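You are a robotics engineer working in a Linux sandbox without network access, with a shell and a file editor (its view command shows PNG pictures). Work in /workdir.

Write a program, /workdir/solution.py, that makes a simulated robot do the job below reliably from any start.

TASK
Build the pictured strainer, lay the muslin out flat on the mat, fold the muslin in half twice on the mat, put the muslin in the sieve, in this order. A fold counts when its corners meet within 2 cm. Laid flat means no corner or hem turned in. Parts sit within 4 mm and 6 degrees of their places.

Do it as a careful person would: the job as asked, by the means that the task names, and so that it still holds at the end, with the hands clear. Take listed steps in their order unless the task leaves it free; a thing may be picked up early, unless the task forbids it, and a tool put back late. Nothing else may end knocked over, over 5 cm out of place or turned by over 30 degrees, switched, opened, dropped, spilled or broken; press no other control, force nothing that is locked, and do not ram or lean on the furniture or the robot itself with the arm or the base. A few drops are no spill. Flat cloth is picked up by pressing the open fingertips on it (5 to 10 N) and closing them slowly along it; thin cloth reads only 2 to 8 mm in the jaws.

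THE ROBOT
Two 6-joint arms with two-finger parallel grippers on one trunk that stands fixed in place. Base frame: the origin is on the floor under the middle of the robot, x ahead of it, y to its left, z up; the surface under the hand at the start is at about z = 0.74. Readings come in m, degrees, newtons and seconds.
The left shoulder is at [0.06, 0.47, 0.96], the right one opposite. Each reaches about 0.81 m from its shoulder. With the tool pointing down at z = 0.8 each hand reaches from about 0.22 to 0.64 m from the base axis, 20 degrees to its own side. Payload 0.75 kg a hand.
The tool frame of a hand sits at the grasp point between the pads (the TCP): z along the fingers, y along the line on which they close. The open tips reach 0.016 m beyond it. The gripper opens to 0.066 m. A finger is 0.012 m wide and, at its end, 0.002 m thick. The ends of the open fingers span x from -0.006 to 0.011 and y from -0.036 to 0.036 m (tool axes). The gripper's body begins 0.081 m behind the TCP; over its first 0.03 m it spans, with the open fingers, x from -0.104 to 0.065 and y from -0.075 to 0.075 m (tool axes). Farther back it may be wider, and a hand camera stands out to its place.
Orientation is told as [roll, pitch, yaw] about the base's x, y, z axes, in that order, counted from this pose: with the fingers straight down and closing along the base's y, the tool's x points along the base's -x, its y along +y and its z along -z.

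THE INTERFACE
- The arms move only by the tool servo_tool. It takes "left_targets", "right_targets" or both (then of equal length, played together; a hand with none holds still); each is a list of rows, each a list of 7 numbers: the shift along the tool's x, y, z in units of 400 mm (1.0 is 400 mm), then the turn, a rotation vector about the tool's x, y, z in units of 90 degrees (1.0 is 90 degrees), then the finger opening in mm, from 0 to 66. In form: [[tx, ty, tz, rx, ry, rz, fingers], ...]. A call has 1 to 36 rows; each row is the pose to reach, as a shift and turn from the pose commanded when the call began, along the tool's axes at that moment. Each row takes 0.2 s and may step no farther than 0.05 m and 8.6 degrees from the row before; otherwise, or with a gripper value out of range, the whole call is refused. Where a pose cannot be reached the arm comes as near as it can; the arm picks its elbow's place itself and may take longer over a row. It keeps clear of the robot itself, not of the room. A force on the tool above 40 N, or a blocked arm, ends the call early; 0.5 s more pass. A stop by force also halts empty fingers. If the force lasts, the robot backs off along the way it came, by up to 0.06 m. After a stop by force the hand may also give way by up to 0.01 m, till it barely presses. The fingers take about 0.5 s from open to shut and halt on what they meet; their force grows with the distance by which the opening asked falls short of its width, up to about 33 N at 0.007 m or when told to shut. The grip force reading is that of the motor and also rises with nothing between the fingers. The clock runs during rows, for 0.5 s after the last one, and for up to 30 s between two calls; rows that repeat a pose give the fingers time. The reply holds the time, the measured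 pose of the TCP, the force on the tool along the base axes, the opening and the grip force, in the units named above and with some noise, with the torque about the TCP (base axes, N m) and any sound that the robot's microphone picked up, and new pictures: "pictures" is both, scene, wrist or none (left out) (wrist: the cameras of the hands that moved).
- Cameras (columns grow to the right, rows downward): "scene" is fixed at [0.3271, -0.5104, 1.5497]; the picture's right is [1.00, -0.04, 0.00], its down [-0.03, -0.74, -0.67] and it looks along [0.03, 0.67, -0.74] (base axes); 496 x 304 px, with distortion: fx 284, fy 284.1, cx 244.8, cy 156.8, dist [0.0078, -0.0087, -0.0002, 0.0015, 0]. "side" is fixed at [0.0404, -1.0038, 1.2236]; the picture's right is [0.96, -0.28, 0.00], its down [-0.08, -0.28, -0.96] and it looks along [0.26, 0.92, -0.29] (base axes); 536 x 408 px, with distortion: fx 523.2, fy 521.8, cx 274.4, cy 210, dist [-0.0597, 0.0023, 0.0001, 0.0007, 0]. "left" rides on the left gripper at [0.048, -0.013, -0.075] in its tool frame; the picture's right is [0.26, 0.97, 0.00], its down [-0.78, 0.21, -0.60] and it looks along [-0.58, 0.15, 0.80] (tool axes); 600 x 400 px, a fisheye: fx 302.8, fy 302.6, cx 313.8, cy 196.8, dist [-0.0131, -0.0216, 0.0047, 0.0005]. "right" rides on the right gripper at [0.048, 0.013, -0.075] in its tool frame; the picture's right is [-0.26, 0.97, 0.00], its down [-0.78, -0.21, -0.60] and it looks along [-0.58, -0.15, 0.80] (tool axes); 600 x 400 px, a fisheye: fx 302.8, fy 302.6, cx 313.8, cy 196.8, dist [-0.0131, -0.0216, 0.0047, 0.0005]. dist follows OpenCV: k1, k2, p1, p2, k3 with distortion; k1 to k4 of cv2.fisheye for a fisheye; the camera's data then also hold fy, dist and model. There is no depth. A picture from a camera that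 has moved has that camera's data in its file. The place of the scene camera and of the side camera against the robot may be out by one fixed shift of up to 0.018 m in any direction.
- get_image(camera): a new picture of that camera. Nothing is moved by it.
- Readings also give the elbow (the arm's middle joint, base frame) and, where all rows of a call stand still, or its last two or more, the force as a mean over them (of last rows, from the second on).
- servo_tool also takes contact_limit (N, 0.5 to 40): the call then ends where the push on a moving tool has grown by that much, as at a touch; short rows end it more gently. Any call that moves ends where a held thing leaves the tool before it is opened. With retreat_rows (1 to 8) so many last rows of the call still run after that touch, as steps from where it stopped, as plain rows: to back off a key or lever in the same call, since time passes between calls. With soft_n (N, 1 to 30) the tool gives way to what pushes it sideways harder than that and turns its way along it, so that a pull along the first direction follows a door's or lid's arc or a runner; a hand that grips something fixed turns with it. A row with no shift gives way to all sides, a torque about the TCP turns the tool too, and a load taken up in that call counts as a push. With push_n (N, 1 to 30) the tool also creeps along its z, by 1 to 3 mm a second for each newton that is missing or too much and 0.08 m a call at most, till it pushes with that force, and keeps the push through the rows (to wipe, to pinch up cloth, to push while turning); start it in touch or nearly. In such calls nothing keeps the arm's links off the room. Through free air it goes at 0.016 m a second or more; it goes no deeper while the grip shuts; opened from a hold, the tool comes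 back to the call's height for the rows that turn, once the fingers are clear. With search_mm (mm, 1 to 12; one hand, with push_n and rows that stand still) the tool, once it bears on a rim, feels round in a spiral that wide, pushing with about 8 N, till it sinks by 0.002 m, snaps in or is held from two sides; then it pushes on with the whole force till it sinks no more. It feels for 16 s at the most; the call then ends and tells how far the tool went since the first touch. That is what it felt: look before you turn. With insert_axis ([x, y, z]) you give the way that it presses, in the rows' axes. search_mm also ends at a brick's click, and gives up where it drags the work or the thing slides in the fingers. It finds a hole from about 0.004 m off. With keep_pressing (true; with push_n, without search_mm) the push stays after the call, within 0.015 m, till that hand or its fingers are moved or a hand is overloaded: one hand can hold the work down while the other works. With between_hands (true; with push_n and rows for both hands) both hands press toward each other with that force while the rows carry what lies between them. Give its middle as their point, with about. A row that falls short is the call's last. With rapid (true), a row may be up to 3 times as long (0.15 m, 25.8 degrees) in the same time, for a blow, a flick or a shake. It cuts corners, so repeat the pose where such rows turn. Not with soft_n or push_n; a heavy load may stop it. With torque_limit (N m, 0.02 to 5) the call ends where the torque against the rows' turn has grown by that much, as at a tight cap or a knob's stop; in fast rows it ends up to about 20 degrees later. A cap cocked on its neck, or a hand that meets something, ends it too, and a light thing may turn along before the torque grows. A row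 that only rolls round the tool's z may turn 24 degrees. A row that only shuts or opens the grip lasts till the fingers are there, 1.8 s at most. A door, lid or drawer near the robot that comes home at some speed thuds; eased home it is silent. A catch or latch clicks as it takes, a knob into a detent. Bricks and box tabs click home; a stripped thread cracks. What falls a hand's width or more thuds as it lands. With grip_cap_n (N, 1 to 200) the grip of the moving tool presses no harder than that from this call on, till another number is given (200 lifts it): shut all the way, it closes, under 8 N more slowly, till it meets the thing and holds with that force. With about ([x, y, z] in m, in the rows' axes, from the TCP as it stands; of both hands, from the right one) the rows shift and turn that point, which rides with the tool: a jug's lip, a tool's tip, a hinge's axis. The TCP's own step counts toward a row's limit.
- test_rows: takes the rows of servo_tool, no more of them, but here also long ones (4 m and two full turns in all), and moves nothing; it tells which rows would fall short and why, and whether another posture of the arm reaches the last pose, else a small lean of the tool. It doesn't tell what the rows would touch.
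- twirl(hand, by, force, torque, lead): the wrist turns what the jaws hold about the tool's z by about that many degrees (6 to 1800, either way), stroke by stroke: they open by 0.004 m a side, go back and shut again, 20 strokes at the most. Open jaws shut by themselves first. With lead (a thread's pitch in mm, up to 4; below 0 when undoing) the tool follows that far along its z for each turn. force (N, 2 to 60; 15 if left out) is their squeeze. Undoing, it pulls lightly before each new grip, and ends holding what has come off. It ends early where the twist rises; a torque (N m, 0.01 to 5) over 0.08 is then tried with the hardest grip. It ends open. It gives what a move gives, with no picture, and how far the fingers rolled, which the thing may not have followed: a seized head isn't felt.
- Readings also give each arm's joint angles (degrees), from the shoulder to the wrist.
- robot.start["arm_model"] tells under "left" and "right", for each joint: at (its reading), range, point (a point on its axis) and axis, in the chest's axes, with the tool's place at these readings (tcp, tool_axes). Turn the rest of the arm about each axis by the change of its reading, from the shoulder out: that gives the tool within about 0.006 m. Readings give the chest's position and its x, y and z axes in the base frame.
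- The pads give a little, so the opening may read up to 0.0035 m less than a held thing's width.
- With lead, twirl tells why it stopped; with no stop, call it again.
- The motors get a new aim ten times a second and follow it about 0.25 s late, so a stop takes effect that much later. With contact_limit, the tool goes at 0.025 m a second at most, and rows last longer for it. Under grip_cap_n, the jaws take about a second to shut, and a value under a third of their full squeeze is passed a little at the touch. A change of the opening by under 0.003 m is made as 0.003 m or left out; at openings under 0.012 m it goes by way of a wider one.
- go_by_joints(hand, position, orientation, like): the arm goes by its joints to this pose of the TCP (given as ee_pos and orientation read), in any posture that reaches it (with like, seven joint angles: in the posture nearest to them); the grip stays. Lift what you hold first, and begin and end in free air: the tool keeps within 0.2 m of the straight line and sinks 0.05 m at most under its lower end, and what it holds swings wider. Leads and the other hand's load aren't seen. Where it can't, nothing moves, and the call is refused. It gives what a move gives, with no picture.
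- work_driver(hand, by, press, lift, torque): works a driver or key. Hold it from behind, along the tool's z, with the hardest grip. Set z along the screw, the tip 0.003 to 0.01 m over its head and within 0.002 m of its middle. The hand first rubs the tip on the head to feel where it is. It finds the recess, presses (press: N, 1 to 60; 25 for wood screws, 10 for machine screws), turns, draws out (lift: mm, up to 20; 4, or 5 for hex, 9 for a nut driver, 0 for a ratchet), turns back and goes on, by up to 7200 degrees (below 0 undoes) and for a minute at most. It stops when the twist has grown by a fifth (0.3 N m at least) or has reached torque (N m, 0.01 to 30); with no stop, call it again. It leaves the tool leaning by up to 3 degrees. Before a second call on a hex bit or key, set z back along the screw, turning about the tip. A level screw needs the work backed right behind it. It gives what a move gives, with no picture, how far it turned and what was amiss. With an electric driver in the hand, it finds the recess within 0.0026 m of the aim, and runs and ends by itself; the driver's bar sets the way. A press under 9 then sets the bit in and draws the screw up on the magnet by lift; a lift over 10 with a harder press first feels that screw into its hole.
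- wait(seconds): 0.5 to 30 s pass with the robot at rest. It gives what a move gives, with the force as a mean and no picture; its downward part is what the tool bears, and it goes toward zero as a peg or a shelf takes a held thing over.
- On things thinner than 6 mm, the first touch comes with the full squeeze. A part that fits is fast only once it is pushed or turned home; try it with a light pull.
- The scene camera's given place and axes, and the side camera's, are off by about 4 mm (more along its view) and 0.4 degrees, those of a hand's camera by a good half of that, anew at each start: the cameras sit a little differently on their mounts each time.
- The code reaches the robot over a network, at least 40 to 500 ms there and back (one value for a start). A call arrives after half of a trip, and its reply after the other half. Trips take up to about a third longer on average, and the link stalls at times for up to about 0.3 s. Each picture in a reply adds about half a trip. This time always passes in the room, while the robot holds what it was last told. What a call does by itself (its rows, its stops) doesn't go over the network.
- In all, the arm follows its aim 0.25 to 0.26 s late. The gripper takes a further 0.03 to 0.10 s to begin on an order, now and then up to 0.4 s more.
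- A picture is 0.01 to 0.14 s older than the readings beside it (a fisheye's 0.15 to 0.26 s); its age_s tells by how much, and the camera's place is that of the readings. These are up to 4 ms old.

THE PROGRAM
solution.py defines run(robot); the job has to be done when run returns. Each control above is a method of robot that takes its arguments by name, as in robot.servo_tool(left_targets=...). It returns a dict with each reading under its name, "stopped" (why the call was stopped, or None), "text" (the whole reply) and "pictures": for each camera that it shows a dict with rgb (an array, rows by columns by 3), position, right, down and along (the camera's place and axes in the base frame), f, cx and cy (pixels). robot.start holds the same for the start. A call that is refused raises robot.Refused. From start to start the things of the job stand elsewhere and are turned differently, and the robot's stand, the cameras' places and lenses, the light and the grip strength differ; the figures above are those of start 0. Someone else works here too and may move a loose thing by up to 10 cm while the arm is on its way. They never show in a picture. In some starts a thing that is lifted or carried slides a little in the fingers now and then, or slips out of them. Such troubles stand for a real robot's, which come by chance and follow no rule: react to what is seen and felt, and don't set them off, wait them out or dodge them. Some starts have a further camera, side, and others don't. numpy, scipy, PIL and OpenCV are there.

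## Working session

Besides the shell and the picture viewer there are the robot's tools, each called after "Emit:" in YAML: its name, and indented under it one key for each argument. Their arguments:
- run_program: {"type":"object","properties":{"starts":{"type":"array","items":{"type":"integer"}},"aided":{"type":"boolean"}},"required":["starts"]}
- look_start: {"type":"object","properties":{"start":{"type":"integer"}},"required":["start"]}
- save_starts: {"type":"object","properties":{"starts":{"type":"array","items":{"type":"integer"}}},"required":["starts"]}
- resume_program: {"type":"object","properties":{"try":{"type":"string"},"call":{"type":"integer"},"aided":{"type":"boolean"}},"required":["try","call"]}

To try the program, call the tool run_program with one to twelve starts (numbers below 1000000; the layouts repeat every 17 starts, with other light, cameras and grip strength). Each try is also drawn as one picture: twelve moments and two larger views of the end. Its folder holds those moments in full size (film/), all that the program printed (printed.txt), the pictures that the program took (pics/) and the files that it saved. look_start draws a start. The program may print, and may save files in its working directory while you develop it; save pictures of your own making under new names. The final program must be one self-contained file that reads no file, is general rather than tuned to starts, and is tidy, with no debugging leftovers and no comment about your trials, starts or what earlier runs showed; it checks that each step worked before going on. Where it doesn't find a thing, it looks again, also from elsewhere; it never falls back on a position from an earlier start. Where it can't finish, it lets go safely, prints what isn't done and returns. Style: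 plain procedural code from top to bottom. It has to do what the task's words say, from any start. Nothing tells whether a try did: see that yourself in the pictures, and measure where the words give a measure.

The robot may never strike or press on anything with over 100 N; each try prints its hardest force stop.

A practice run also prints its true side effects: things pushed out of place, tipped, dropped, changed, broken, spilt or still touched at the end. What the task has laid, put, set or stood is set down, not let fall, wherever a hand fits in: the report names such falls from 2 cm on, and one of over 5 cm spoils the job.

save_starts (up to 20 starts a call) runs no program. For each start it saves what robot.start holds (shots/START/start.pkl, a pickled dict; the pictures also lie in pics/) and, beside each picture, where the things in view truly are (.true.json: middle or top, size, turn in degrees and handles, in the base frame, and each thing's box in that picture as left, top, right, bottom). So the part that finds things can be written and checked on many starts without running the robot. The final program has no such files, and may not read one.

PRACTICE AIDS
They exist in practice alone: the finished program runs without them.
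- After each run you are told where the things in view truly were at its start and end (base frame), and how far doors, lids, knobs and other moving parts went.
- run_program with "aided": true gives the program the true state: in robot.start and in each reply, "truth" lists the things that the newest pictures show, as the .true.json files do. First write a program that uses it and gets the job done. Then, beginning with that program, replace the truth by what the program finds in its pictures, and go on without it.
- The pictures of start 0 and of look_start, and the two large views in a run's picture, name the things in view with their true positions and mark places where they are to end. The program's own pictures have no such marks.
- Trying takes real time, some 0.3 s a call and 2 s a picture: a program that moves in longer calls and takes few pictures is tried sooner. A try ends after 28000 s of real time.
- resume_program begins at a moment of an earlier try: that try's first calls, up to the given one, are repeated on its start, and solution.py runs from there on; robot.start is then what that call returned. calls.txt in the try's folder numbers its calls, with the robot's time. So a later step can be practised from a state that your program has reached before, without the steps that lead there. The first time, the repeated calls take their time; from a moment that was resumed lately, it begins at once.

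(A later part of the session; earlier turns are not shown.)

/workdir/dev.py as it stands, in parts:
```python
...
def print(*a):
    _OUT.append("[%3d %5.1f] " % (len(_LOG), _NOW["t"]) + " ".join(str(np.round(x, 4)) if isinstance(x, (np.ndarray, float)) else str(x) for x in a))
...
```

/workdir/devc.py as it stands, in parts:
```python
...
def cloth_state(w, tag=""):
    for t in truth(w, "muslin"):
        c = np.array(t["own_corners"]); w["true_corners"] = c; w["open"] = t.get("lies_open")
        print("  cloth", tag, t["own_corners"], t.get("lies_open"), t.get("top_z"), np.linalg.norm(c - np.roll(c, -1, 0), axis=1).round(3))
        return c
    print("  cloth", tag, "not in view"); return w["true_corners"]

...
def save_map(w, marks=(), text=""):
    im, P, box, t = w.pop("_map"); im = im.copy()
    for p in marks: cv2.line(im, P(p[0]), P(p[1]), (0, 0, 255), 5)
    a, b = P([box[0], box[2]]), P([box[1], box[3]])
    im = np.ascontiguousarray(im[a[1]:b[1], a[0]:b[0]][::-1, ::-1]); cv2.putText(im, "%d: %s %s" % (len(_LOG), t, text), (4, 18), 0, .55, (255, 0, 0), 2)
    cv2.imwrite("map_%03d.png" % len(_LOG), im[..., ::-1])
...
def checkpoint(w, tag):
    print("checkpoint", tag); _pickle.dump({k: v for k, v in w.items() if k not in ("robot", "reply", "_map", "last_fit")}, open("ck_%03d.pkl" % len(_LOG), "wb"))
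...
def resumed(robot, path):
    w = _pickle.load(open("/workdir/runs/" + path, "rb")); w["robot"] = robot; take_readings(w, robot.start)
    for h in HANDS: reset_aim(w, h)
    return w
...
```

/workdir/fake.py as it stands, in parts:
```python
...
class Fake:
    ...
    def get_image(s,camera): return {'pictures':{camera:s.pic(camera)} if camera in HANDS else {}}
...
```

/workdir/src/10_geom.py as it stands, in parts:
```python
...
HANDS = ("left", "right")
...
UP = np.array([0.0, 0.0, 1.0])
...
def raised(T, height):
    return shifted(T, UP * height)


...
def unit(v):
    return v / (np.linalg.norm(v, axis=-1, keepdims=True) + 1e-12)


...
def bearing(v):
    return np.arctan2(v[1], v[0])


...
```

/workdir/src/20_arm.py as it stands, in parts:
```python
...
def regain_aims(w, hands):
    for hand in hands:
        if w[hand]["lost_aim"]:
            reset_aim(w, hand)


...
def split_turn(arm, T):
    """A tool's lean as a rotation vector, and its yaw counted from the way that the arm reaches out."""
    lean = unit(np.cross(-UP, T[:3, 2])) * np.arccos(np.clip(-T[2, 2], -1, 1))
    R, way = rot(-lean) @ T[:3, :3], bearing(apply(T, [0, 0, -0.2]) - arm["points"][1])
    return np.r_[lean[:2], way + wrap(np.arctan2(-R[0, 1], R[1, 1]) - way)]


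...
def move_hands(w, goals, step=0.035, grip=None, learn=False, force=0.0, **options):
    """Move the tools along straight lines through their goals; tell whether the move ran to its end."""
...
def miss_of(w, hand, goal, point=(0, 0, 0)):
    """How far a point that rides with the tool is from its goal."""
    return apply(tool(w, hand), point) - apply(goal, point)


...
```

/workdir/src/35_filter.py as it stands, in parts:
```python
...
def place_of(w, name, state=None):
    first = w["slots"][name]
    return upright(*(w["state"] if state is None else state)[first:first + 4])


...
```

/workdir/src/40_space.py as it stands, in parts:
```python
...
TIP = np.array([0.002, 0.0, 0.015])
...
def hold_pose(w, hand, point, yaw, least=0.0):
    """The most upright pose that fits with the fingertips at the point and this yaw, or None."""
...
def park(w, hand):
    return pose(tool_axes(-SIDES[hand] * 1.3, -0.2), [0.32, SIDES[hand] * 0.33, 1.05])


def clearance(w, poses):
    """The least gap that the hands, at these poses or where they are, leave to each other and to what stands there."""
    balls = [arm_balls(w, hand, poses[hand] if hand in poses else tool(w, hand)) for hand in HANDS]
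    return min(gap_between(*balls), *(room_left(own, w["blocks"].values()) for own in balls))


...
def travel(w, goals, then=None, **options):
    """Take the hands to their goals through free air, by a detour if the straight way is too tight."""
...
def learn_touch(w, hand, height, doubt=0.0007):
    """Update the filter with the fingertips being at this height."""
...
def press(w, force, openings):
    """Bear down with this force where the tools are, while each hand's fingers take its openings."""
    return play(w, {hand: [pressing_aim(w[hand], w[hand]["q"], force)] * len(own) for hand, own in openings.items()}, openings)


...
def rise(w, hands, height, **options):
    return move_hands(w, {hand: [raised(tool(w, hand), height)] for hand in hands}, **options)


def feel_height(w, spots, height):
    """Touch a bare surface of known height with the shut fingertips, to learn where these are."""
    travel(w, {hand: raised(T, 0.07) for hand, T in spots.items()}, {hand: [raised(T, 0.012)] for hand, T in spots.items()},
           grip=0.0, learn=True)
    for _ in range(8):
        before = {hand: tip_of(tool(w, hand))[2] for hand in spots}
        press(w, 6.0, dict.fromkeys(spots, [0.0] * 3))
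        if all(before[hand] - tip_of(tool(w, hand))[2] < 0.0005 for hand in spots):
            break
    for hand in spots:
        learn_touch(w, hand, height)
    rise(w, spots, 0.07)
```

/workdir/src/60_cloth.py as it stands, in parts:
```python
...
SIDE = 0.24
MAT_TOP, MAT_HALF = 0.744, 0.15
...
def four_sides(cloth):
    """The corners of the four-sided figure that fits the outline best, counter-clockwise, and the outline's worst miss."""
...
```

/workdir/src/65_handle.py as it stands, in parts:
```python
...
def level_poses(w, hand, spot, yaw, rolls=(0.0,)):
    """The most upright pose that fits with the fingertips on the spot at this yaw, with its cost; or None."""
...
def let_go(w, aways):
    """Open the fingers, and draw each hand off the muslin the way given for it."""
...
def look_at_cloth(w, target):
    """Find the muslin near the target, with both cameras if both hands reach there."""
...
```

View /workdir/v/a.png

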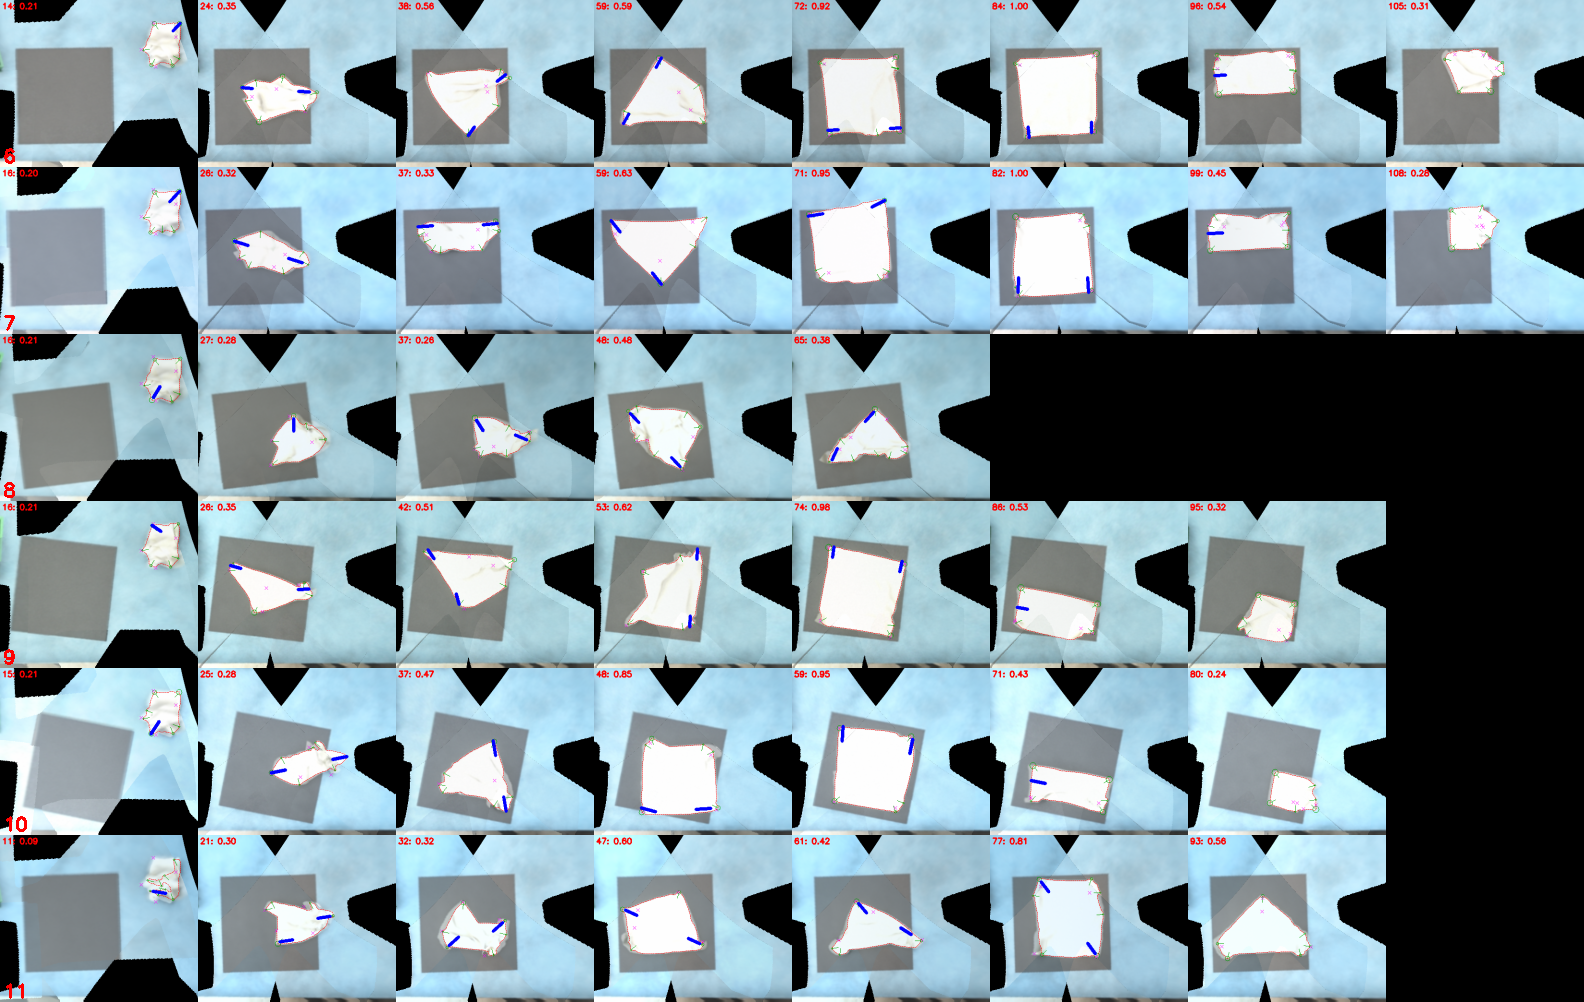

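```bash
cd /workdir && cat z1.py; for s in 3 5 6 7 9 10; do echo start $s; grep -E "seen|turned over" runs/015_start$s/log.txt | tail -5 | python3 -c "
import sys,re,numpy as np
for l in sys.stdin:
    c=np.array(eval(re.search(r'\[\[.*?\]\]',l)[0]));D=lambda i,j:round(1e3*np.linalg.norm(c[i]-c[j]))
    print('  ',l[:32],[D(i,(i+1)%4) for i in range(4)],[D(0,2),D(1,3)],((c[:,2]-.744)*1e3).round(),l.split(']]')[1][:11])
"; done; ls runs/015_start1/pics | head -50 | tr '\n' ' '
```

```text
exec(open('rp.py').read())
def corner_crops(run,upto=None,size=28,sc=4):
    s,L=load(run);out=[]
    rs=[(k,l[2]) for k,l in enumerate(L[:upto]) if any(c in l[2].get('pictures',{}) for c in HANDS)]
    k,r=rs[-1];t=[t for t in r['truth'] if t['name']=='muslin'][0]
    ck=pickle.load(open(sorted(f for f in glob.glob(glob.glob(f'runs/{run}')[0]+'/ck_*'))[-1],'rb'));take_readings(ck,r)
    for h in HANDS:
        if h not in r['pictures']: continue
        v=make_view(ck,h,r['pictures'][h])
        for c in t['own_corners']:
            u=pixels(v,np.array(c));im=cv2.getRectSubPix(v['rgb'],(2*size,2*size),tuple(map(float,u)))
            out.append(label(cv2.resize(im,None,fx=sc*.8,fy=sc*.8,interpolation=cv2.INTER_CUBIC),'%s %d'%(h[0],round(c[2]*1e3)-745)))
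    return out
if __name__=='__main__':
    save('v/a.png',grid(sum([corner_crops(a.split(':')[0],int(a.split(':')[1]) if ':' in a else None) for a in sys.argv[1:]],[]),8))
start 3
   [ 15  36.1]   cloth seen 0.21 [[ [70, 116, 87, 93] [118, 139] [-3. -3. 23. -3.]  0.22 0.789
   [ 26  78.7]   cloth seen 0.48 [[ [98, 95, 243, 137] [121, 232] [15.  1.  4.  1.]  0.47 0.775
   [ 47 139.1]   cloth seen 1.02 [[ [238, 238, 227, 240] [337, 329] [3. 1. 1. 0.]  0.96 0.756
   [ 54 177.2]   cloth turned over  [198, 32, 229, 10] [219, 207] [10. 10.  0. 10.]  0.43 0.775
   [ 58 190.4]   cloth seen 0.56 [[ [195, 37, 235, 27] [226, 204] [12. 20.  1.  4.]  0.52 0.764
start 5
   [ 59 181.1]   cloth seen 0.98 [[ [221, 233, 233, 224] [338, 305] [ 9.  1.  3. -3.]  0.93 0.758
   [ 74 229.2]   cloth turned over  [228, 8, 220, 17] [222, 226] [ 0.  1.  6. 11.]  0.4 0.777 
   [ 78 242.2]   cloth seen 0.44 [[ [228, 9, 222, 16] [225, 226] [ 1.  1.  8. 12.]  0.43 0.775
   [ 85 272.6]   cloth turned over  [93, 29, 41, 75] [84, 25] [19.  1. 11.  8.]  0.23 0.777
   [ 88 282.9]   cloth seen 0.23 [[ [90, 29, 38, 79] [79, 21] [18.  1. 13. 10.]  0.23 0.778
start 6
   [ 84 283.7]   cloth seen 1.00 [[ [230, 232, 239, 208] [330, 313] [ 1.  1. 14.  2.]  0.94 0.762
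   [ 91 313.4]   cloth turned over  [14, 235, 17, 229] [237, 227] [10.  0.  2. 11.]  0.43 0.77 
   [ 95 327.6]   cloth seen 0.54 [[ [34, 235, 17, 220] [232, 224] [14.  1.  5. 16.]  0.51 0.761
   [102 353.6]   cloth turned over  [142, 137, 27, 38] [16, 114] [ 5.  8.  4. 13.]  0.3 0.781 
   [105 364.4]   cloth seen 0.31 [[ [137, 110, 26, 60] [39, 88] [ 2.  8.  1. 13.]  0.3 0.774 
start 7
   [ 82 279.2]   cloth seen 1.00 [[ [242, 235, 224, 192] [323, 306] [ 1. 12.  1. 14.]  0.92 0.767
   [ 94 317.7]   cloth turned over  [52, 186, 17, 228] [234, 179] [ 1. 12.  1.  0.]  0.4 0.777 
   [ 98 331.4]   cloth seen 0.45 [[ [50, 187, 12, 228] [234, 180] [ 1. 13.  4.  1.]  0.41 0.774
   [105 360.4]   cloth turned over  [16, 27, 29, 13] [31, 15] [12.  4.  9.  0.]  0.21 0.775
   [108 370.5]   cloth seen 0.28 [[ [29, 28, 31, 36] [38, 14] [30.  2. 12.  0.]  0.24 0.775
start 9
   [ 74 228.1]   cloth seen 0.98 [[ [229, 225, 235, 241] [338, 319] [ 7. 25.  7.  1.]  0.93 0.769
   [ 81 256.9]   cloth turned over  [8, 244, 28, 213] [238, 219] [7. 2. 4. 4.]  0.47 0.764
   [ 85 270.7]   cloth seen 0.53 [[ [13, 245, 43, 209] [246, 208] [14.  3.  3. 22.]  0.5 0.767 
   [ 92 299.9]   cloth turned over  [126, 136, 36, 40] [24, 105] [5. 8. 2. 8.]  0.3 0.779 
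   [ 95 314.0]   cloth seen 0.32 [[ [125, 136, 39, 42] [25, 102] [ 4.  6.  2. 11.]  0.3 0.778 
start 10
   [ 59 216.1]   cloth seen 0.95 [[ [224, 225, 232, 193] [306, 312] [1. 1. 1. 5.]  0.89 0.763
   [ 66 245.8]   cloth turned over  [11, 199, 9, 213] [207, 204] [ 1.  4. 15.  8.]  0.39 0.773
   [ 70 259.1]   cloth seen 0.43 [[ [5, 214, 16, 212] [215, 212] [ 2.  7. 24.  8.]  0.41 0.777
   [ 77 283.7]   cloth turned over  [12, 28, 24, 21] [29, 15] [ 0.  3. 29. 12.]  0.19 0.777
   [ 80 298.3]   cloth seen 0.24 [[ [11, 70, 50, 43] [59, 48] [ 1.  3.  5. 34.]  0.24 0.778
000_left.json 000_left.png 000_right.json 000_right.png 000_scene.json 000_scene.png 000_side.json 000_side.png 003_left.json 003_left.png 003_right.json 003_right.png 004_left.json 004_left.png 004_right.json 004_right.png 016_left.json 016_left.png 016_right.json 016_right.png 032_left.json 032_left.png 032_right.json 032_right.png 048_left.json 048_left.png 048_right.json 048_right.png 070_left.json 070_left.png 070_right.json 070_right.png 086_left.json 086_left.png 086_right.json 086_right.png 102_left.json 102_left.png 102_right.json 102_right.png 117_left.json 117_left.png 117_right.json 117_right.png 
```

```bash
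cd /workdir && cat rp.py | head -42; python3 z1.py 015_start7:82 015_start6:84 015_start3:47 015_start9:74 015_start10:59 015_start0
```

```text
"""load the library and logged runs offline"""
import glob, pickle, os, sys
exec(''.join(open(f).read() for f in sorted(glob.glob('/workdir/src/[1-8]*.py'))))
np.set_printoptions(precision=4,suppress=True,linewidth=190)
def load(run):
    if not os.path.isdir(run): run=glob.glob(f'/workdir/runs/{run}*')[0]
    s,L=pickle.load(open(run+'/log.pkl','rb'))
    files={c:sorted(glob.glob(f'{run}/pics/*_{c}.png')) for c in('left','right','scene','side')}
    need={c:sum(c in r.get('pictures',{}) for r in [s]+[l[2] for l in L]) for c in files}
    files={c:f[len(f)-need[c]:] for c,f in files.items()}
    for r in [s]+[l[2] for l in L]:
        for c,p in r.get('pictures',{}).items():
            p['file']=files[c].pop(0);p['rgb']=cv2.imread(p['file'])[...,::-1].copy()
    return s,L
class Replay:
    class Refused(Exception): pass
    class End(BaseException): pass
    def __init__(s,run,upto=None): s.start,s.L=load(run);s.k=0;s.upto=upto or len(s.L)
    def __getattr__(s,name):
        def call(**k):
            if s.k>=s.upto: raise s.End('end')
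            n,kk,r=s.L[s.k]
            if n!=name: raise s.End(f'diverged at {s.k}: {name} vs {n}')
            s.k+=1
            if 'refused' in r: raise s.Refused(r['refused'])
            return r
        return call
def mmdeg(v): return np.r_[v[:3]*1e3,np.degrees(v[3:])].round(2)
def save(name,img,scale=1):
    if scale!=1: img=cv2.resize(img,None,fx=scale,fy=scale,interpolation=cv2.INTER_CUBIC if scale>1 else cv2.INTER_AREA)
    cv2.imwrite(name,img[...,::-1] if img.ndim==3 else img)
def grid(ims,cols):
    h=max(i.shape[0] for i in ims);w=max(i.shape[1] for i in ims)
    M=np.zeros((h*((len(ims)+cols-1)//cols),w*cols,3),np.uint8)
    for k,i in enumerate(ims): M[k//cols*h:k//cols*h+i.shape[0],k%cols*w:k%cols*w+i.shape[1]]=i if i.ndim==3 else i[...,None]
    return M
def draw(view,T,E,im=None,col=(255,0,0),sc=1):
    im=cv2.resize(view['rgb'],None,fx=sc,fy=sc,interpolation=cv2.INTER_CUBIC) if im is None else im
    for u in project(view,apply(T,E[:,:3])): cv2.circle(im,tuple(int(round((v+.5)*sc-.5)) for v in u),1 if sc>1.5 else 0,col,-1)
    return im
def label(im,t):
    im=im.copy();cv2.putText(im,str(t),(4,18),0,.6,(255,0,0),2);return im
```

View /workdir/v/a.png

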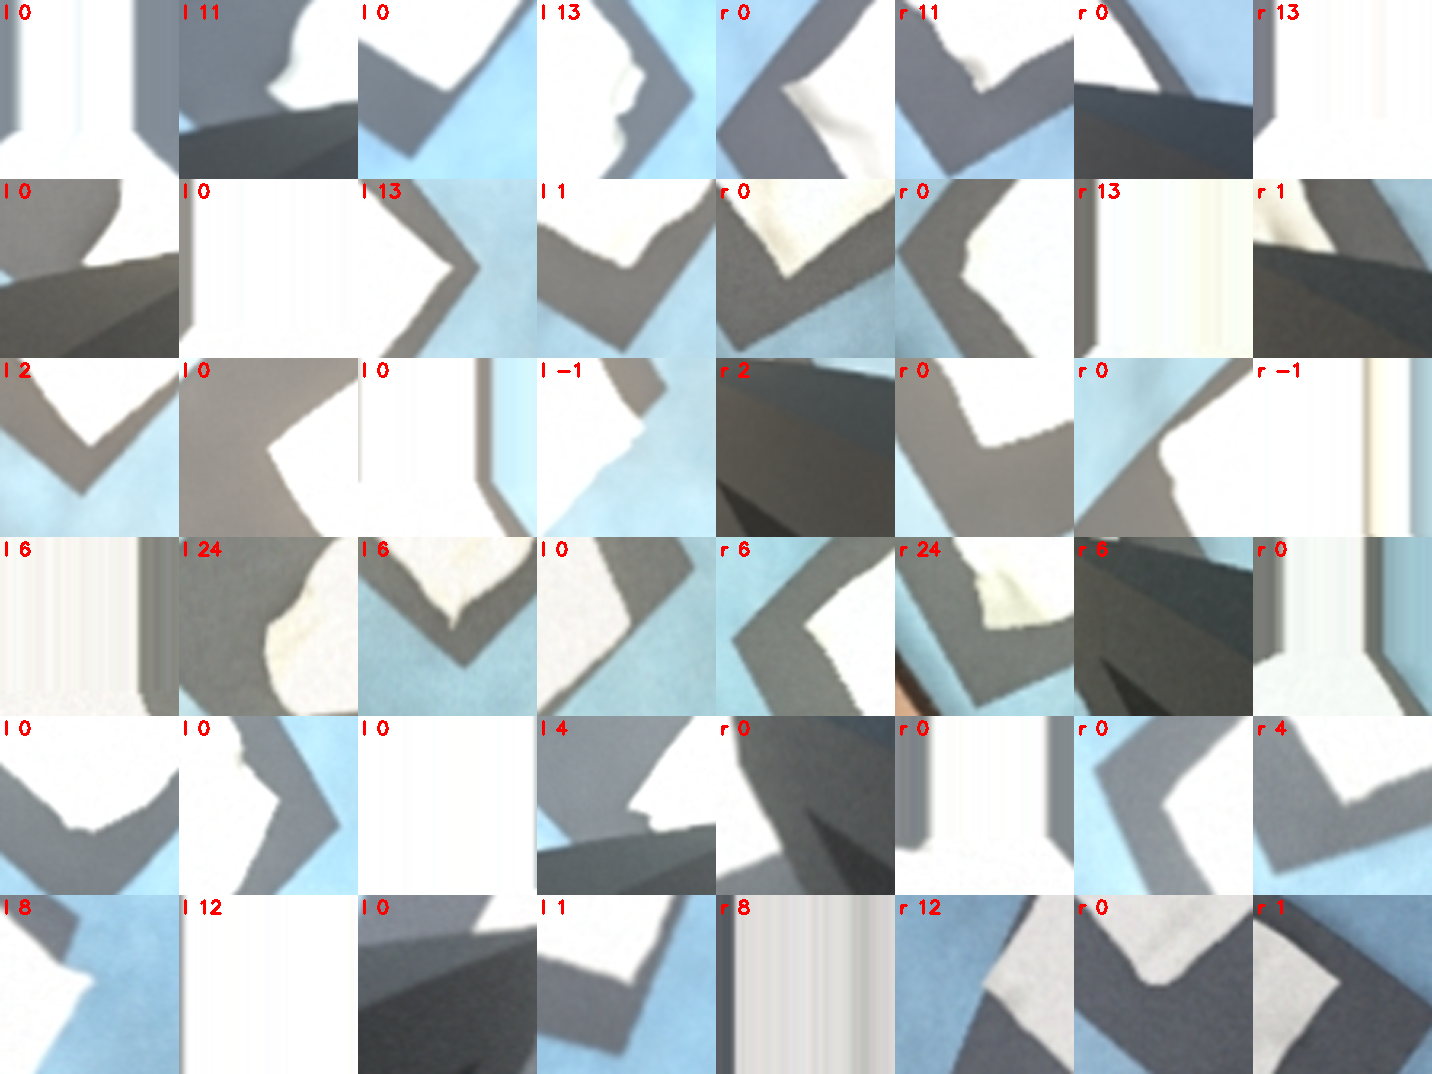

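```bash
cd /workdir && cat > s2.py <<'E'
import sys,re,numpy as np
a,b=map(int,sys.argv[2:4])
for l in open(f'runs/{sys.argv[1]}/log.txt'):
    if not l.startswith('[') or not a<=int(l[1:4])<=b: continue
    m=re.search(r'\[\[.*?\]\]',l)
    if m and 'cloth' in l:
        c=np.array(eval(m[0]));D=lambda i,j:round(1e3*np.linalg.norm((c[i]-c[j])))
        print(l[:l.index('[[')],[D(i,(i+1)%4) for i in range(4)],[D(0,2),D(1,3)],((c-[0,0,.744])*1e3).round().astype(int).tolist(),l.split(']]')[1][:11])
    elif not re.search('observe|checkpoint|stretch|shut',l): print(l.strip()[:170])
E
python3 s2.py 015_start1 50 88; python3 s2.py 015_start7 58 82
```

```text
[ 50 163.2]   cloth   [214, 186, 210, 224] [32, 298] [[499, 52, 1], [332, 186, 3], [468, 59, 1], [346, -112, 4]]  0.49 0.766
[ 51 170.6]   cloth seen 0.50  [214, 186, 210, 224] [32, 298] [[499, 52, 1], [332, 186, 3], [468, 59, 1], [346, -112, 4]]  0.49 0.766
[ 51 170.6] quad 0.0199 [0.205  0.1331 0.2499 0.2474]
[ 51 170.6] plan 5.514 True 1.0 0.18 [-177.1538    2.8462]
[ 54 181.0] pressed left [ 0.2427 -0.9847 -1.169 ] [-0.7  0.4  1.5] [   8.   -6. -128.] [-0.3 -0.2 -0.1]
[ 54 181.0] pressed right [-0.0941  0.2096  0.1983] [ 3.3  2.  10. ] [ 24. -19.  52.] [-0.  -0.2  0.4]
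[ 56 191.4] lifted [0.0029, 0.002] [8.1, 31.5]
[ 56 191.4]   cloth pinched  [167, 176, 205, 223] [42, 290] [[473, 73, 40], [345, 180, 31], [468, 58, 1], [348, -108, 1]]  0.45 0.797
[ 57 196.0]   cloth hanging  [170, 182, 227, 205] [284, 267] [[255, -54, 278], [246, 116, 271], [232, 162, 95], [246, -63, 73]]  0.17 1.039
[ 59 204.0]   cloth down  [163, 225, 238, 238] [308, 300] [[522, -39, 13], [518, 124, 11], [298, 172, 1], [286, -66, 9]]  0.83 0.779
[ 61 209.3] wiped {'left': 0.05, 'right': 0.05} [-1.9  1.2 -0.5] [ 0.5 -0.6  0.6]
[ 62 211.5]   cloth   [207, 214, 238, 237] [328, 304] [[523, -68, 1], [511, 139, 1], [300, 172, 1], [286, -65, 8]]  0.89 0.758
[ 63 217.3]   cloth seen 0.95  [207, 214, 238, 237] [328, 304] [[523, -68, 1], [511, 139, 1], [300, 172, 1], [286, -65, 8]]  0.89 0.758
[ 63 217.3] quad 0.0084 [0.2379 0.2449 0.228  0.2264]
[ 63 217.3] plan 6.1947 True -1.0 0.18 [2.9154 2.9154]
[ 66 228.3] pressed left [-0.1738  0.9268 -2.5396] [-0.9  1.5  0.6] [  4.   9. -21.] [-0.1  0.3 -0.1]
[ 66 228.3] pressed right [ 0.5842 -0.4919  0.3005] [-0.4 -0.9  5.1] [ 0. -0. -3.] [ 0.2  0.  -0.1]
[ 68 238.2] lifted [0.0021, 0.0018] [6.3, 30.9]
[ 68 238.2]   cloth pinched  [208, 215, 200, 238] [317, 291] [[521, -69, 1], [511, 139, 1], [299, 156, 29], [287, -44, 36]]  0.84 0.792
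[ 69 242.8]   cloth hanging  [215, 180, 183, 200] [279, 270] [[571, -64, 69], [547, 149, 84], [543, 134, 263], [556, -48, 268]]  0.17 1.03 
[ 72 252.4]   cloth down  [223, 239, 189, 234] [318, 309] [[525, -65, 2], [508, 157, 1], [271, 126, 2], [291, -62, 13]]  0.81 0.769
[ 74 257.1] wiped {'left': 0.01, 'right': 0.05} [ 1.3 -2.1 -0.1] [-0.7  1.2  4.2]
[ 75 259.5]   cloth   [223, 233, 215, 232] [320, 319] [[526, -66, 2], [507, 156, 1], [275, 132, 1], [295, -82, 0]]  0.85 0.768
[ 76 267.1]   cloth seen 0.89  [223, 233, 215, 232] [320, 319] [[526, -66, 2], [507, 156, 1], [275, 132, 1], [295, -82, 0]]  0.85 0.768
[ 76 267.1] quad 0.0204 [0.2145 0.2287 0.2484 0.2123]
[ 76 267.1] plan 4.5372 True -1.0 0.18 [  2.8346 182.8346]
[ 79 275.7] pressed left [-3.58   -0.6487 -3.6601] [ 2.1 -1.1  1.4] [  0.  -0. -83.] [ 0.6  0.4 -0. ]
[ 79 275.7] pressed right [-0.2486 -1.3199  0.8151] [-0.6 -1.8  5. ] [25.  3. 97.] [-0.1  0.3 -0.3]
[ 81 285.3] lifted [0.002, 0.002] [3.0, 30.9]
[ 81 285.3]   cloth pinched  [212, 180, 222, 232] [297, 300] [[526, -62, 4], [488, 145, 32], [308, 138, 25], [295, -82, 0]]  0.8 0.79 [
[ 82 290.7]   cloth hanging  [214, 178, 177, 231] [257, 302] [[579, 127, 67], [564, 137, 280], [562, -40, 261], [560, -102, 95]]  0.15 1.039
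[ 84 298.8]   cloth down  [228, 179, 222, 235] [305, 303] [[526, 142, 10], [299, 122, 14], [294, -56, 0], [513, -92, 1]]  0.85 0.775
[ 86 303.7] wiped {'left': 0.02, 'right': 0.05} [ 1.6 -2.3 -0.7] [-1.8  1.5  0.5]
[ 87 305.8]   cloth   [226, 187, 222, 228] [308, 301] [[507, 136, 10], [283, 104, 1], [290, -83, 2], [512, -92, 0]]  0.87 0.766
[ 88 311.9]   cloth seen 0.93  [226, 187, 222, 228] [308, 301] [[507, 136, 10], [283, 104, 1], [290, -83, 2], [512, -92, 0]]  0.87 0.766
[ 88 311.9] quad 0.0166 [0.253  0.2095 0.236  0.2266]
[ 58 181.7]   cloth   [162, 215, 220, 159] [76, 244] [[407, 53, 2], [491, 192, 5], [331, 48, 1], [528, -49, 20]]  0.58 0.769
[ 59 188.1]   cloth seen 0.63  [162, 215, 220, 159] [76, 244] [[407, 53, 2], [491, 192, 5], [331, 48, 1], [528, -49, 20]]  0.58 0.769
[ 59 188.1] quad 0.0268 [0.2161 0.0933 0.2014 0.3324]
[ 59 188.1] plan 2.8575 False -1.0 0.184 [  1.6791 181.6791]
[ 62 196.9] pressed left [-4.7699  3.2804 -3.878 ] [ 0.9 -1.9  2. ] [  0.  -0. -52.] [ 0.3  0.8 -0. ]
[ 62 196.9] pressed right [1.4476 1.0374 0.5836] [-4.1 -7.5  4.7] [ 16.  12. 128.] [-0.3  0.1  0.1]
[ 64 206.5] lifted [0.0017, 0.0017] [28.8, 29.0]
[ 64 206.5]   cloth pinched  [160, 185, 203, 154] [56, 235] [[407, 53, 4], [495, 186, 12], [354, 67, 17], [522, -47, 23]]  0.53 0.785
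[ 65 211.4]   cloth hanging  [179, 143, 190, 222] [257, 253] [[610, 191, 93], [635, 139, 262], [636, -4, 258], [656, -25, 70]]  0.15 1.028
[ 68 221.2]   cloth down  [194, 180, 233, 233] [309, 280] [[553, 205, 1], [369, 145, 2], [358, -35, 0], [591, -25, 8]]  0.89 0.764
[ 70 225.1]   cloth   [194, 182, 233, 233] [312, 279] [[553, 205, 1], [369, 144, 1], [358, -38, 1], [591, -25, 8]]  0.9 0.763 
[ 71 230.9]   cloth seen 0.95  [194, 182, 233, 233] [312, 279] [[553, 205, 1], [369, 144, 1], [358, -38, 1], [591, -25, 8]]  0.9 0.763 
[ 71 230.9] quad 0.0178 [0.2192 0.2265 0.2524 0.245 ]
[ 71 230.9] plan 5.258 True 1.0 0.18 [1.62 1.62]
[ 74 241.5] pressed left [-2.5038  0.6466 -6.1583] [-0.2  0.5  2. ] [ 0. -0. 10.] [-0.4  0.5 -0.1]
[ 74 241.5] pressed right [-0.6488  0.0859  0.5297] [-0.5 -0.7  5.3] [ 18. -36.  27.] [0.  0.2 0.7]
[ 76 256.0] lifted [0.0023, 0.0032] [4.5, 4.8]
[ 76 256.0]   cloth pinched  [195, 177, 225, 191] [296, 260] [[560, 183, 18], [370, 144, 0], [359, -33, 1], [580, -6, 34]]  0.85 0.789
[ 77 260.7]   cloth hanging  [185, 201, 210, 183] [271, 278] [[271, 156, 263], [267, 171, 79], [274, -29, 65], [262, -26, 275]]  0.17 1.03 
[ 79 268.6]   cloth down  [242, 235, 225, 183] [324, 299] [[538, 170, 1], [296, 172, 12], [312, -62, 1], [531, -13, 11]]  0.91 0.766
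[ 81 272.6]   cloth   [242, 235, 224, 192] [323, 306] [[538, 169, 1], [296, 172, 12], [312, -62, 1], [532, -22, 14]]  0.92 0.767
[ 82 279.2]   cloth seen 1.00  [242, 235, 224, 192] [323, 306] [[538, 169, 1], [296, 172, 12], [312, -62, 1], [532, -22, 14]]  0.92 0.767
[ 82 279.2] quad 0.0137 [0.2434 0.2477 0.252  0.2214]
[ 82 279.2] fold plan 0.8686 ('left', array([  0.,  -0., -91.]), array([0.3303, 0.1703, 0.745 ])) ('right', array([  0.,  -0., -86.]), array([ 0.3311, -0.0483,  0.745 ]))
```

```bash
cd /workdir && grep -v observe runs/015_start0/log.txt | awk -F'[][]' '{n=$2+0} (n>=43&&n<=52)||(n>=72&&n<=80)||(n>=92&&n<=99)' | grep -v cloth| cut -c1-140; grep touch runs/015_start*/log.txt | awk '{print $1,$(NF-2),$(NF-1)}' | tr '\n' ';' | sed 's/runs.015_//g;s/.log.txt:.//g'; echo; grep -h "pressed" runs/015_start*/log.txt | python3 -c "
import sys,re,numpy as np
R={'left':[],'right':[]}
for l in sys.stdin:
    a=re.findall(r'\[([-\d. e]+)\]',l);R[l.split('pressed ')[1].split()[0]].append([float(a[1].split()[2]),float(a[2].split()[2])])
for h in R: print(h,np.percentile(R[h],[5,25,50,75,95],axis=0).T.round(1))"
```

```text
[ 43 133.3] pressed left [-1.7031  2.0268 -1.7774] [ 0.2 -1.5  3.1] [ 0. -0.  1.] [-0.1  0.2  0.1]
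[ 43 133.3] pressed right [ 0.409   0.4031 -0.0401] [1.3 1.4 3. ] [ 0. -0.  1.] [-0.1  0.1 -0. ]
[ 44 145.3] shut left 0.0032 4.6 [ 0.16 -0.08  6.15]
[ 44 145.3] shut right 0.0 25.5 [ 0.07 -0.16  8.8 ]
[ 45 147.2] stopped: stopped in row 4 (right hand): the held thing left the tool; the commanded pose is now the measured one
[ 46 148.9] lifted [0.0018, 0.0] [33.4, 25.7]
[ 50 154.9] pressed right [ 0.5428 -0.2469  0.1103] [0.  0.2 3.5] [ 0. -0.  1.] [-0.3 -0.2  0.2]
[ 51 162.5] shut right 0.0027 11.7 [-0.02  0.87  9.28]
[ 52 164.6] lifted [0.0025] [10.9]
[ 72 216.6] pressed left [-1.9635  2.1798 -0.9987] [ 1.1 -1.   1.4] [   0.   -0. -124.] [ 0.3  0.1 -0. ]
[ 72 216.6] pressed right [-0.5288  0.839   0.6901] [ 5.6  5.7 10.5] [ 8. -6. 56.] [-0.1 -0.4 -0.1]
[ 73 228.8] shut left 0.0013 33.1 [ 1.4  -1.74  4.37]
[ 73 228.8] shut right 0.0043 8.1 [0.88 2.68 8.44]
[ 74 230.7] stopped: stopped in row 4 (right hand): the held thing left the tool; the commanded pose is now the measured one
[ 75 232.4] lifted [0.0011, 0.0] [33.0, 26.1]
[ 80 239.3] pressed left [-0.2505  0.7745 -3.058 ] [ 1.1 -1.   9.1] [   0.   -0. -124.] [ 0.   0.1 -0. ]
[ 80 239.3] pressed right [ 0.0566 -2.0132  0.8594] [1.9 2.5 7.2] [ 8. -6. 56.] [-0.2  0.1 -0.1]
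[ 92 282.3] pressed left [-0.016   1.7854 -3.2016] [-0.4  0.5  3. ] [-24.  -6. -76.] [0. 1. 0.]
[ 92 282.3] pressed right [1.3647 0.207  1.1913] [ 6.1  3.5 10. ] [25. -1. 87.] [ 0.5 -0.3  0.5]
[ 93 289.5] shut left 0.0029 4.1 [-0.27  1.33  8.74]
[ 93 289.5] shut right 0.0 25.5 [-0.49  0.5  11.69]
[ 94 291.5] stopped: stopped in row 4 (right hand): the held thing left the tool; the commanded pose is now the measured one
[ 95 293.2] lifted [0.0018, 0.0] [33.0, 25.8]
[ 99 299.2] pressed right [ 1.6056 -1.5162  1.8554] [3.3 0.9 4.7] [25. -1. 87.] [ 0.3  0.1 -0.2]
start0 left 4.7143;start0 right 2.2257;start1 left 2.7538;start1 right 2.5042;start10 left 1.5335;start10 right 2.7958;start11 left 11.7985;start11 right 8.1371;start2 left 7.5502;start2 right 4.5028;start3 left 1.4296;start3 right 0.0062;start4 left 4.5577;start4 right 3.7833;start5 left 4.3139;start5 right 0.8524;start6 left 9.7782;start6 right 2.7128;start7 left 8.5147;start7 right 2.0213;start8 left 6.5299;start8 right 6.6504;start9 left 0.5266;start9 right 7.5268;
left [[-5.5 -3.2 -2.5 -0.3  0.7]
 [ 0.9  1.4  2.5  5.   9.2]]
right [[-0.1  0.3  0.7  1.7  3.5]
 [ 2.9  5.   6.   8.6 11.2]]
```

```bash
cd /workdir && python3 - <<'E'
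s=open('src/40_space.py').read()
a=s.index('def feel_height')
s=s[:a]+'''def feel_height(w, spots, height):
    """Touch a bare surface of known height with the shut fingertips, to learn where these are."""
    travel(w, {hand: raised(T, 0.07) for hand, T in spots.items()}, {hand: [raised(T, 0.016)] for hand, T in spots.items()},
           grip=0.0, learn=True)
    goals = {hand: raised(T, 0.009) for hand, T in spots.items()}
    for _ in range(7):
        move_hands(w, {hand: [T] for hand, T in goals.items()}, step=0.004)
        goals = {hand: raised(T, -0.005) for hand, T in goals.items() if miss_of(w, hand, T, TIP)[2] < 0.003}
        if not goals:
            break
    press(w, 6.0, dict.fromkeys(spots, [0.0] * 2))
    for hand in spots:
        learn_touch(w, hand, height)
    rise(w, spots, 0.07)
'''
open('src/40_space.py','w').write(s)
E
cat > t7.py <<'E'

def ridge(w, poses, opening, shut=1.2, force=7.0):
    travel(w, {hand: raised(T, 0.08) for hand, T in poses.items()}, {hand: [raised(T, 0.014)] for hand, T in poses.items()}, grip=opening, learn=True)
    move_hands(w, {hand: [raised(T, -0.001)] for hand, T in poses.items()}, step=0.006)
    press(w, force, {hand: [opening] * 2 for hand in poses})
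    for h, T in poses.items(): print('pressed', h, miss_of(w, h, T, TIP) * 1e3, w[h]['force'], np.degrees(split_turn(w[h], T)).round())
    press(w, force, {hand: [(opening + 13) / 2, 13, shut] for hand in poses})
    for h in poses: print('shut', h, w[h]['opening'], w['reply'][h + '_grasp_force'], w[h]['force'])
    cloth_state(w, "shut")
    move_hands(w, {hand: [raised(T, 0.025)] for hand, T in poses.items()}, step=0.012, grip=shut)
    print('lifted', [w[h]['opening'] for h in poses], [w['reply'][h + '_grasp_force'] for h in poses])
    regain_aims(w, poses)

def mid_routes(w, hand, spot, way):
    end = spot + way * (0.055 - (spot - place_of(w, "mat")[:3, 3]) @ way)
    out = []
    for flip in (-np.pi / 2, np.pi / 2):
        o = level_poses(w, hand, spot, bearing(way) + flip)
        if o is None: continue
        yaw = split_turn(w[hand], o[1])[2]
        pts = [spot + UP * .11] + [end - way * a + UP * h for a, h in ((.19, .13), (.14, .098), (.045, .04), (0, .008))]
        route = [hold_pose(w, hand, p, yaw) for p in pts]
        if all(T is not None for T in route): out.append((o[0] + max(np.linalg.norm(split_turn(w[hand], T)[:2]) for T in route), [o[1]] + route))
    return out

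def mid_fold(w, corners, both, opening):
    corners, plans = np.c_[corners, np.full(4, MAT_TOP + .001)], []
    for k in range(4):
        a, b, c, d = np.roll(corners, -k, 0)
        if np.linalg.norm(b - a) < .8 * SIDE: continue
        m1, m2 = (a + b) / 2, (c + d) / 2
        way = unit(np.cross(UP, m2 - m1)); way = way * np.sign(way @ (b - a))
        if both:
            if abs(m1[1] - m2[1]) < .5 * SIDE: continue
            if m1[1] < m2[1]: m1, m2 = m2, m1
            L, R = mid_routes(w, "left", m1 + (m2 - m1) * .14, way), mid_routes(w, "right", m2 + (m1 - m2) * .14, way)
            plans += [(l[0] + r[0], {"left": l[1], "right": r[1]}, way) for l in L for r in R]
        else:
            plans += [(cost, {h: r}, way) for h in HANDS for cost, r in mid_routes(w, h, (m1 + m2) / 2, way)]
    for cost, routes, way in sorted(plans, key=lambda p: p[0]):
        if not both or min(clearance(w, dict(zip(routes, poses))) for poses in zip(*routes.values())) > 0.008: break
    print("plan", cost, way, list(routes))
    for hand in HANDS:
        if hand not in routes: travel(w, {hand: park(w, hand)})
    ridge(w, {h: r[0] for h, r in routes.items()}, opening)
    move_hands(w, {h: r[1:3] for h, r in routes.items()}, step=.025); cloth_state(w, "hanging"); film(w)
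    move_hands(w, {h: r[3:] for h, r in routes.items()}, step=.018); cloth_state(w, "down"); film(w)
    let_go(w, {h: way for h in routes}); cloth_state(w, "let go")

def film(w):
    for c in ("scene", "side"):
        if c in w["robot"].start["pictures"] or c == "scene": w["robot"].get_image(camera=c)

def see(w):
    cloth = look_at_cloth(w, place_of(w, "mat")[:3, 3] + [0, -.02, 0]); cloth_state(w, "seen %.2f" % cloth["share"]); save_map(w)
    corners, miss = four_sides(cloth); print("quad", miss, np.linalg.norm(corners - np.roll(corners, 1, 0), axis=1))
    return cloth, corners
E
cat > t8.py <<'E'

def run(robot):
    w = resumed(robot, "015_start3/ck_046.pkl")
    cloth, corners = see(w)
    mid_fold(w, corners, True, 30.)
    checkpoint(w, 1)
    cloth, corners = see(w)
    mid_fold(w, corners, False, 50.)
    checkpoint(w, 2)
    see(w)
E
ls runs/015_start3/ck*; sed -n 55,75p runs/015_start3/calls.txt | cut -c1-100;  grep -n "checkpoint\|seen" runs/015_start3/log.txt | cut -c1-60; grep "camera" runs/015_start3/calls.txt | head -3;  ls runs/015_start3/pics | head -8
```

```text
runs/015_start3/ck_014.pkl
runs/015_start3/ck_025.pkl
runs/015_start3/ck_046.pkl
runs/015_start3/ck_047.pkl
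runs/015_start3/ck_058.pkl
55 178.7 s servo_tool
56 181.4 s servo_tool
57 189.3 s servo_tool
58 190.4 s servo_tool
7:[ 14  30.7] checkpoint 0
10:[ 15  36.1]   cloth seen 0.21 [[0.544, -0.183, 0.741], [0
17:[ 25  74.2] checkpoint 1
20:[ 26  78.7]   cloth seen 0.48 [[0.43, -0.011, 0.759], [0.
39:[ 46 132.8] checkpoint 2
42:[ 47 139.1]   cloth seen 1.02 [[0.285, -0.088, 0.747], [0
44:[ 47 139.1] checkpoint fold
55:[ 58 190.4]   cloth seen 0.56 [[0.536, -0.141, 0.756], [0
57:[ 58 190.4] checkpoint fold
000_left.json
000_left.png
000_right.json
000_right.png
000_scene.json
000_scene.png
000_side.json
000_side.png
```

```bash
cd /workdir && sed -i 's/ck_046/ck_047/' t8.py && ./mk t7.py t8.py
```

```text
(no output)
```

Emit:
resume_program:
  try: "015_start3"
  call: 47
  aided: true

```text
start 3: the program ran to its end; ended at 229 s after 32 calls; force stops 0; side effects: none; picture: runs/016_start3/film.png
truly, at the start (base frame, m): strainer base middle [0.322, 0.379, 0.748], turned -101.0 degrees; drip dish middle [0.576, 0.545, 0.76], turned -90.0 degrees; catch can middle [0.494, 0.58, 0.774], turned -90.0 degrees; strainer post middle [0.51, 0.695, 0.81], turned -90.0 degrees; strainer post middle [0.51, 0.65, 0.81], turned -90.0 degrees; strainer post middle [0.57, 0.695, 0.81], turned -90.0 degrees; strainer post middle [0.57, 0.65, 0.81], turned -90.0 degrees; tin hopper middle [0.322, 0.697, 0.784], turned -91.0 degrees; sieve middle [0.553, 0.385, 0.757], turned -94.0 degrees; muslin middle [0.555, -0.253, 0.754], its own corners [[0.544, -0.183, 0.741], [0.49, -0.228, 0.741], [0.584, -0.291, 0.767], [0.629, -0.221, 0.741]], 22% lying open; mat top [0.428, 0.028, 0.744], turned -97.0 degrees; sieve top [0.553, 0.385, 0.744], turned -94.0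 degrees; mat middle [0.428, 0.028, 0.742], turned -97.0 degrees; hopper board middle [0.322, 0.697, 0.772], turned -91.0 degrees; leg board middle [0.54, 0.61, 0.75], turned -90.0 degrees
truly, at the end (base frame, m): strainer base middle [0.322, 0.379, 0.748], turned -101.0 degrees; drip dish middle [0.576, 0.545, 0.76], turned -90.0 degrees; catch can middle [0.494, 0.58, 0.774], turned -90.0 degrees; strainer post middle [0.51, 0.695, 0.81], turned -90.0 degrees; strainer post middle [0.51, 0.65, 0.81], turned -90.0 degrees; strainer post middle [0.57, 0.695, 0.81], turned -90.0 degrees; strainer post middle [0.57, 0.65, 0.81], turned -90.0 degrees; tin hopper middle [0.322, 0.697, 0.784], turned -91.0 degrees; sieve middle [0.553, 0.385, 0.757], turned -94.0 degrees; muslin middle [0.399, 0.011, 0.753], its own corners [[0.39, 0.08, 0.745], [0.355, 0.082, 0.745], [0.37, 0.065, 0.756], [0.404, 0.085, 0.752]], 26% lying open; mat top [0.428, 0.028, 0.744], turned -97.0 degrees; sieve top [0.553, 0.385, 0.744], turned -94.0 degrees; mat middle [0.428, 0.028, 0.742], turned -97.0 degrees
wall 303 cpu 2 [ 32 229.0] quad 0.0097 [0.1169 0.1378 0.099  0.1417]
```

```bash
cd /workdir; python3 s2.py 016_start3 0 99
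```

```text
[  3 142.6]   cloth seen 1.02  [238, 238, 227, 240] [337, 329] [[285, -88, 3], [347, 142, 1], [577, 80, 1], [519, -139, 0]]  0.96 0.756
[  3 142.6] quad 0.0066 [0.2446 0.2483 0.2348 0.2419]
[  3 142.6] plan 1.2303 [ 0.9691 -0.2465 -0.    ] ['left', 'right']
[  7 156.7] pressed left [-0.1507  0.6128 -3.0046] [ 1.1 -1.   2.6] [ 0. -0. 76.]
[  7 156.7] pressed right [1.0841 0.4835 0.3624] [ 4.1  3.4 11.1] [   0.   -0. -104.]
[  8 162.0]   cloth shut  [240, 237, 229, 217] [330, 323] [[296, -95, 2], [347, 140, 1], [576, 79, 3], [508, -140, 1]]  0.92 0.758
[  9 163.9] stopped: stopped in row 4 (left hand): the held thing left the tool; the commanded pose is now the measured one
[  9 163.9] lifted [0.0, 0.0015] [25.4, 33.0]
[ 12 169.2]   cloth hanging  [192, 151, 186, 10] [196, 186] [[246, -83, 21], [346, 80, 1], [436, -41, 1], [256, -81, 22]]  0.28 0.884
[ 14 174.0]   cloth down  [186, 153, 109, 17] [120, 169] [[338, -108, 1], [339, 78, 1], [437, -40, 1], [341, -91, 1]]  0.33 0.792
[ 17 178.3]   cloth let go  [186, 153, 109, 17] [120, 169] [[338, -108, 1], [339, 78, 1], [437, -40, 1], [341, -91, 1]]  0.34 0.792
[ 19 188.2]   cloth seen 0.35  [186, 153, 109, 17] [120, 169] [[338, -108, 1], [339, 78, 1], [437, -40, 1], [341, -91, 1]]  0.34 0.792
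[ 19 188.2] quad 0.0168 [0.0824 0.1991 0.141  0.2096]
[ 19 188.2] plan 0.3209 [-0.1925 -0.9813  0.    ] ['left']
[ 23 202.1] pressed left [ 0.1475  0.0701 -3.4229] [ 3.7 -3.5 12.4] [ -2. -10. -11.]
[ 24 208.5]   cloth shut  [173, 145, 109, 11] [118, 164] [[335, -100, 3], [346, 73, 1], [437, -40, 1], [341, -91, 1]]  0.3 0.778 
[ 25 210.6] lifted [0.0026] [32.5]
[ 26 214.4]   cloth hanging  [44, 31, 36, 18] [25, 44] [[396, 152, 28], [371, 185, 43], [384, 157, 49], [404, 166, 20]]  0.11 0.891
[ 28 219.1]   cloth down  [35, 26, 38, 16] [26, 50] [[390, 80, 1], [355, 84, 1], [371, 66, 12], [404, 85, 8]]  0.25 0.774
[ 31 223.4]   cloth let go  [35, 25, 40, 16] [27, 50] [[390, 80, 1], [355, 82, 1], [370, 65, 12], [404, 85, 8]]  0.26 0.774
[ 32 229.0]   cloth seen 0.25  [35, 25, 40, 16] [27, 50] [[390, 80, 1], [355, 82, 1], [370, 65, 12], [404, 85, 8]]  0.26 0.774
[ 32 229.0] quad 0.0097 [0.1169 0.1378 0.099  0.1417]
```

```bash
cd /workdir && python3 - <<'E'
s=open('src/40_space.py').read()
a=s.index('def feel_height')
s=s[:a]+'''def touch_down(w, poses):
    """Lower the tools to these poses, and on by small steps until something holds them back."""
    goals = {hand: raised(T, -0.003) for hand, T in poses.items()}
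    for _ in range(8):
        move_hands(w, {hand: [T] for hand, T in goals.items()}, step=0.005)
        print("down", *[(h, round(miss_of(w, h, T, TIP)[2] * 1e3, 1), w[h]["force"][2]) for h, T in goals.items()])  # DEV
        goals = {hand: raised(T, -0.004) for hand, T in goals.items() if miss_of(w, hand, T, TIP)[2] < 0.002}
        if not goals:
            break


def feel_height(w, spots, height):
    """Touch a bare surface of known height with the shut fingertips, to learn where these are."""
    travel(w, {hand: raised(T, 0.07) for hand, T in spots.items()}, {hand: [raised(T, 0.018)] for hand, T in spots.items()},
           grip=0.0, learn=True)
    touch_down(w, {hand: raised(T, 0.009) for hand, T in spots.items()})
    press(w, 6.0, dict.fromkeys(spots, [0.0] * 2))
    for hand in spots:
        learn_touch(w, hand, height)
    rise(w, spots, 0.07)
'''
open('src/40_space.py','w').write(s)
s=open('t7.py').read()
s=s.replace("    move_hands(w, {hand: [raised(T, -0.001)] for hand, T in poses.items()}, step=0.006)\n","    touch_down(w, poses)\n")
open('t7.py','w').write(s)
s=open('devc.py').read()
s+='''
def variant():
    import os
    for k in range(99):
        try: os.close(os.open("/workdir/lock/%d" % k, os.O_CREAT | os.O_EXCL)); print("variant", k, _time.time()); return k
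        except FileExistsError: pass
'''
open('devc.py','w').write(s)
E
cat > t8.py <<'E'

def run(robot):
    w = resumed(robot, "015_start3/ck_047.pkl"); v = variant()
    cloth, corners = see(w)
    mid_fold(w, corners, True, [40., 30.][v])
    checkpoint(w, 1)
    cloth, corners = see(w)
    mid_fold(w, corners, False, [60., 40.][v])
    checkpoint(w, 2)
    see(w)
E
mkdir -p lock; rm -f lock/*; ./mk t7.py t8.py
```

```text
(no output)
```

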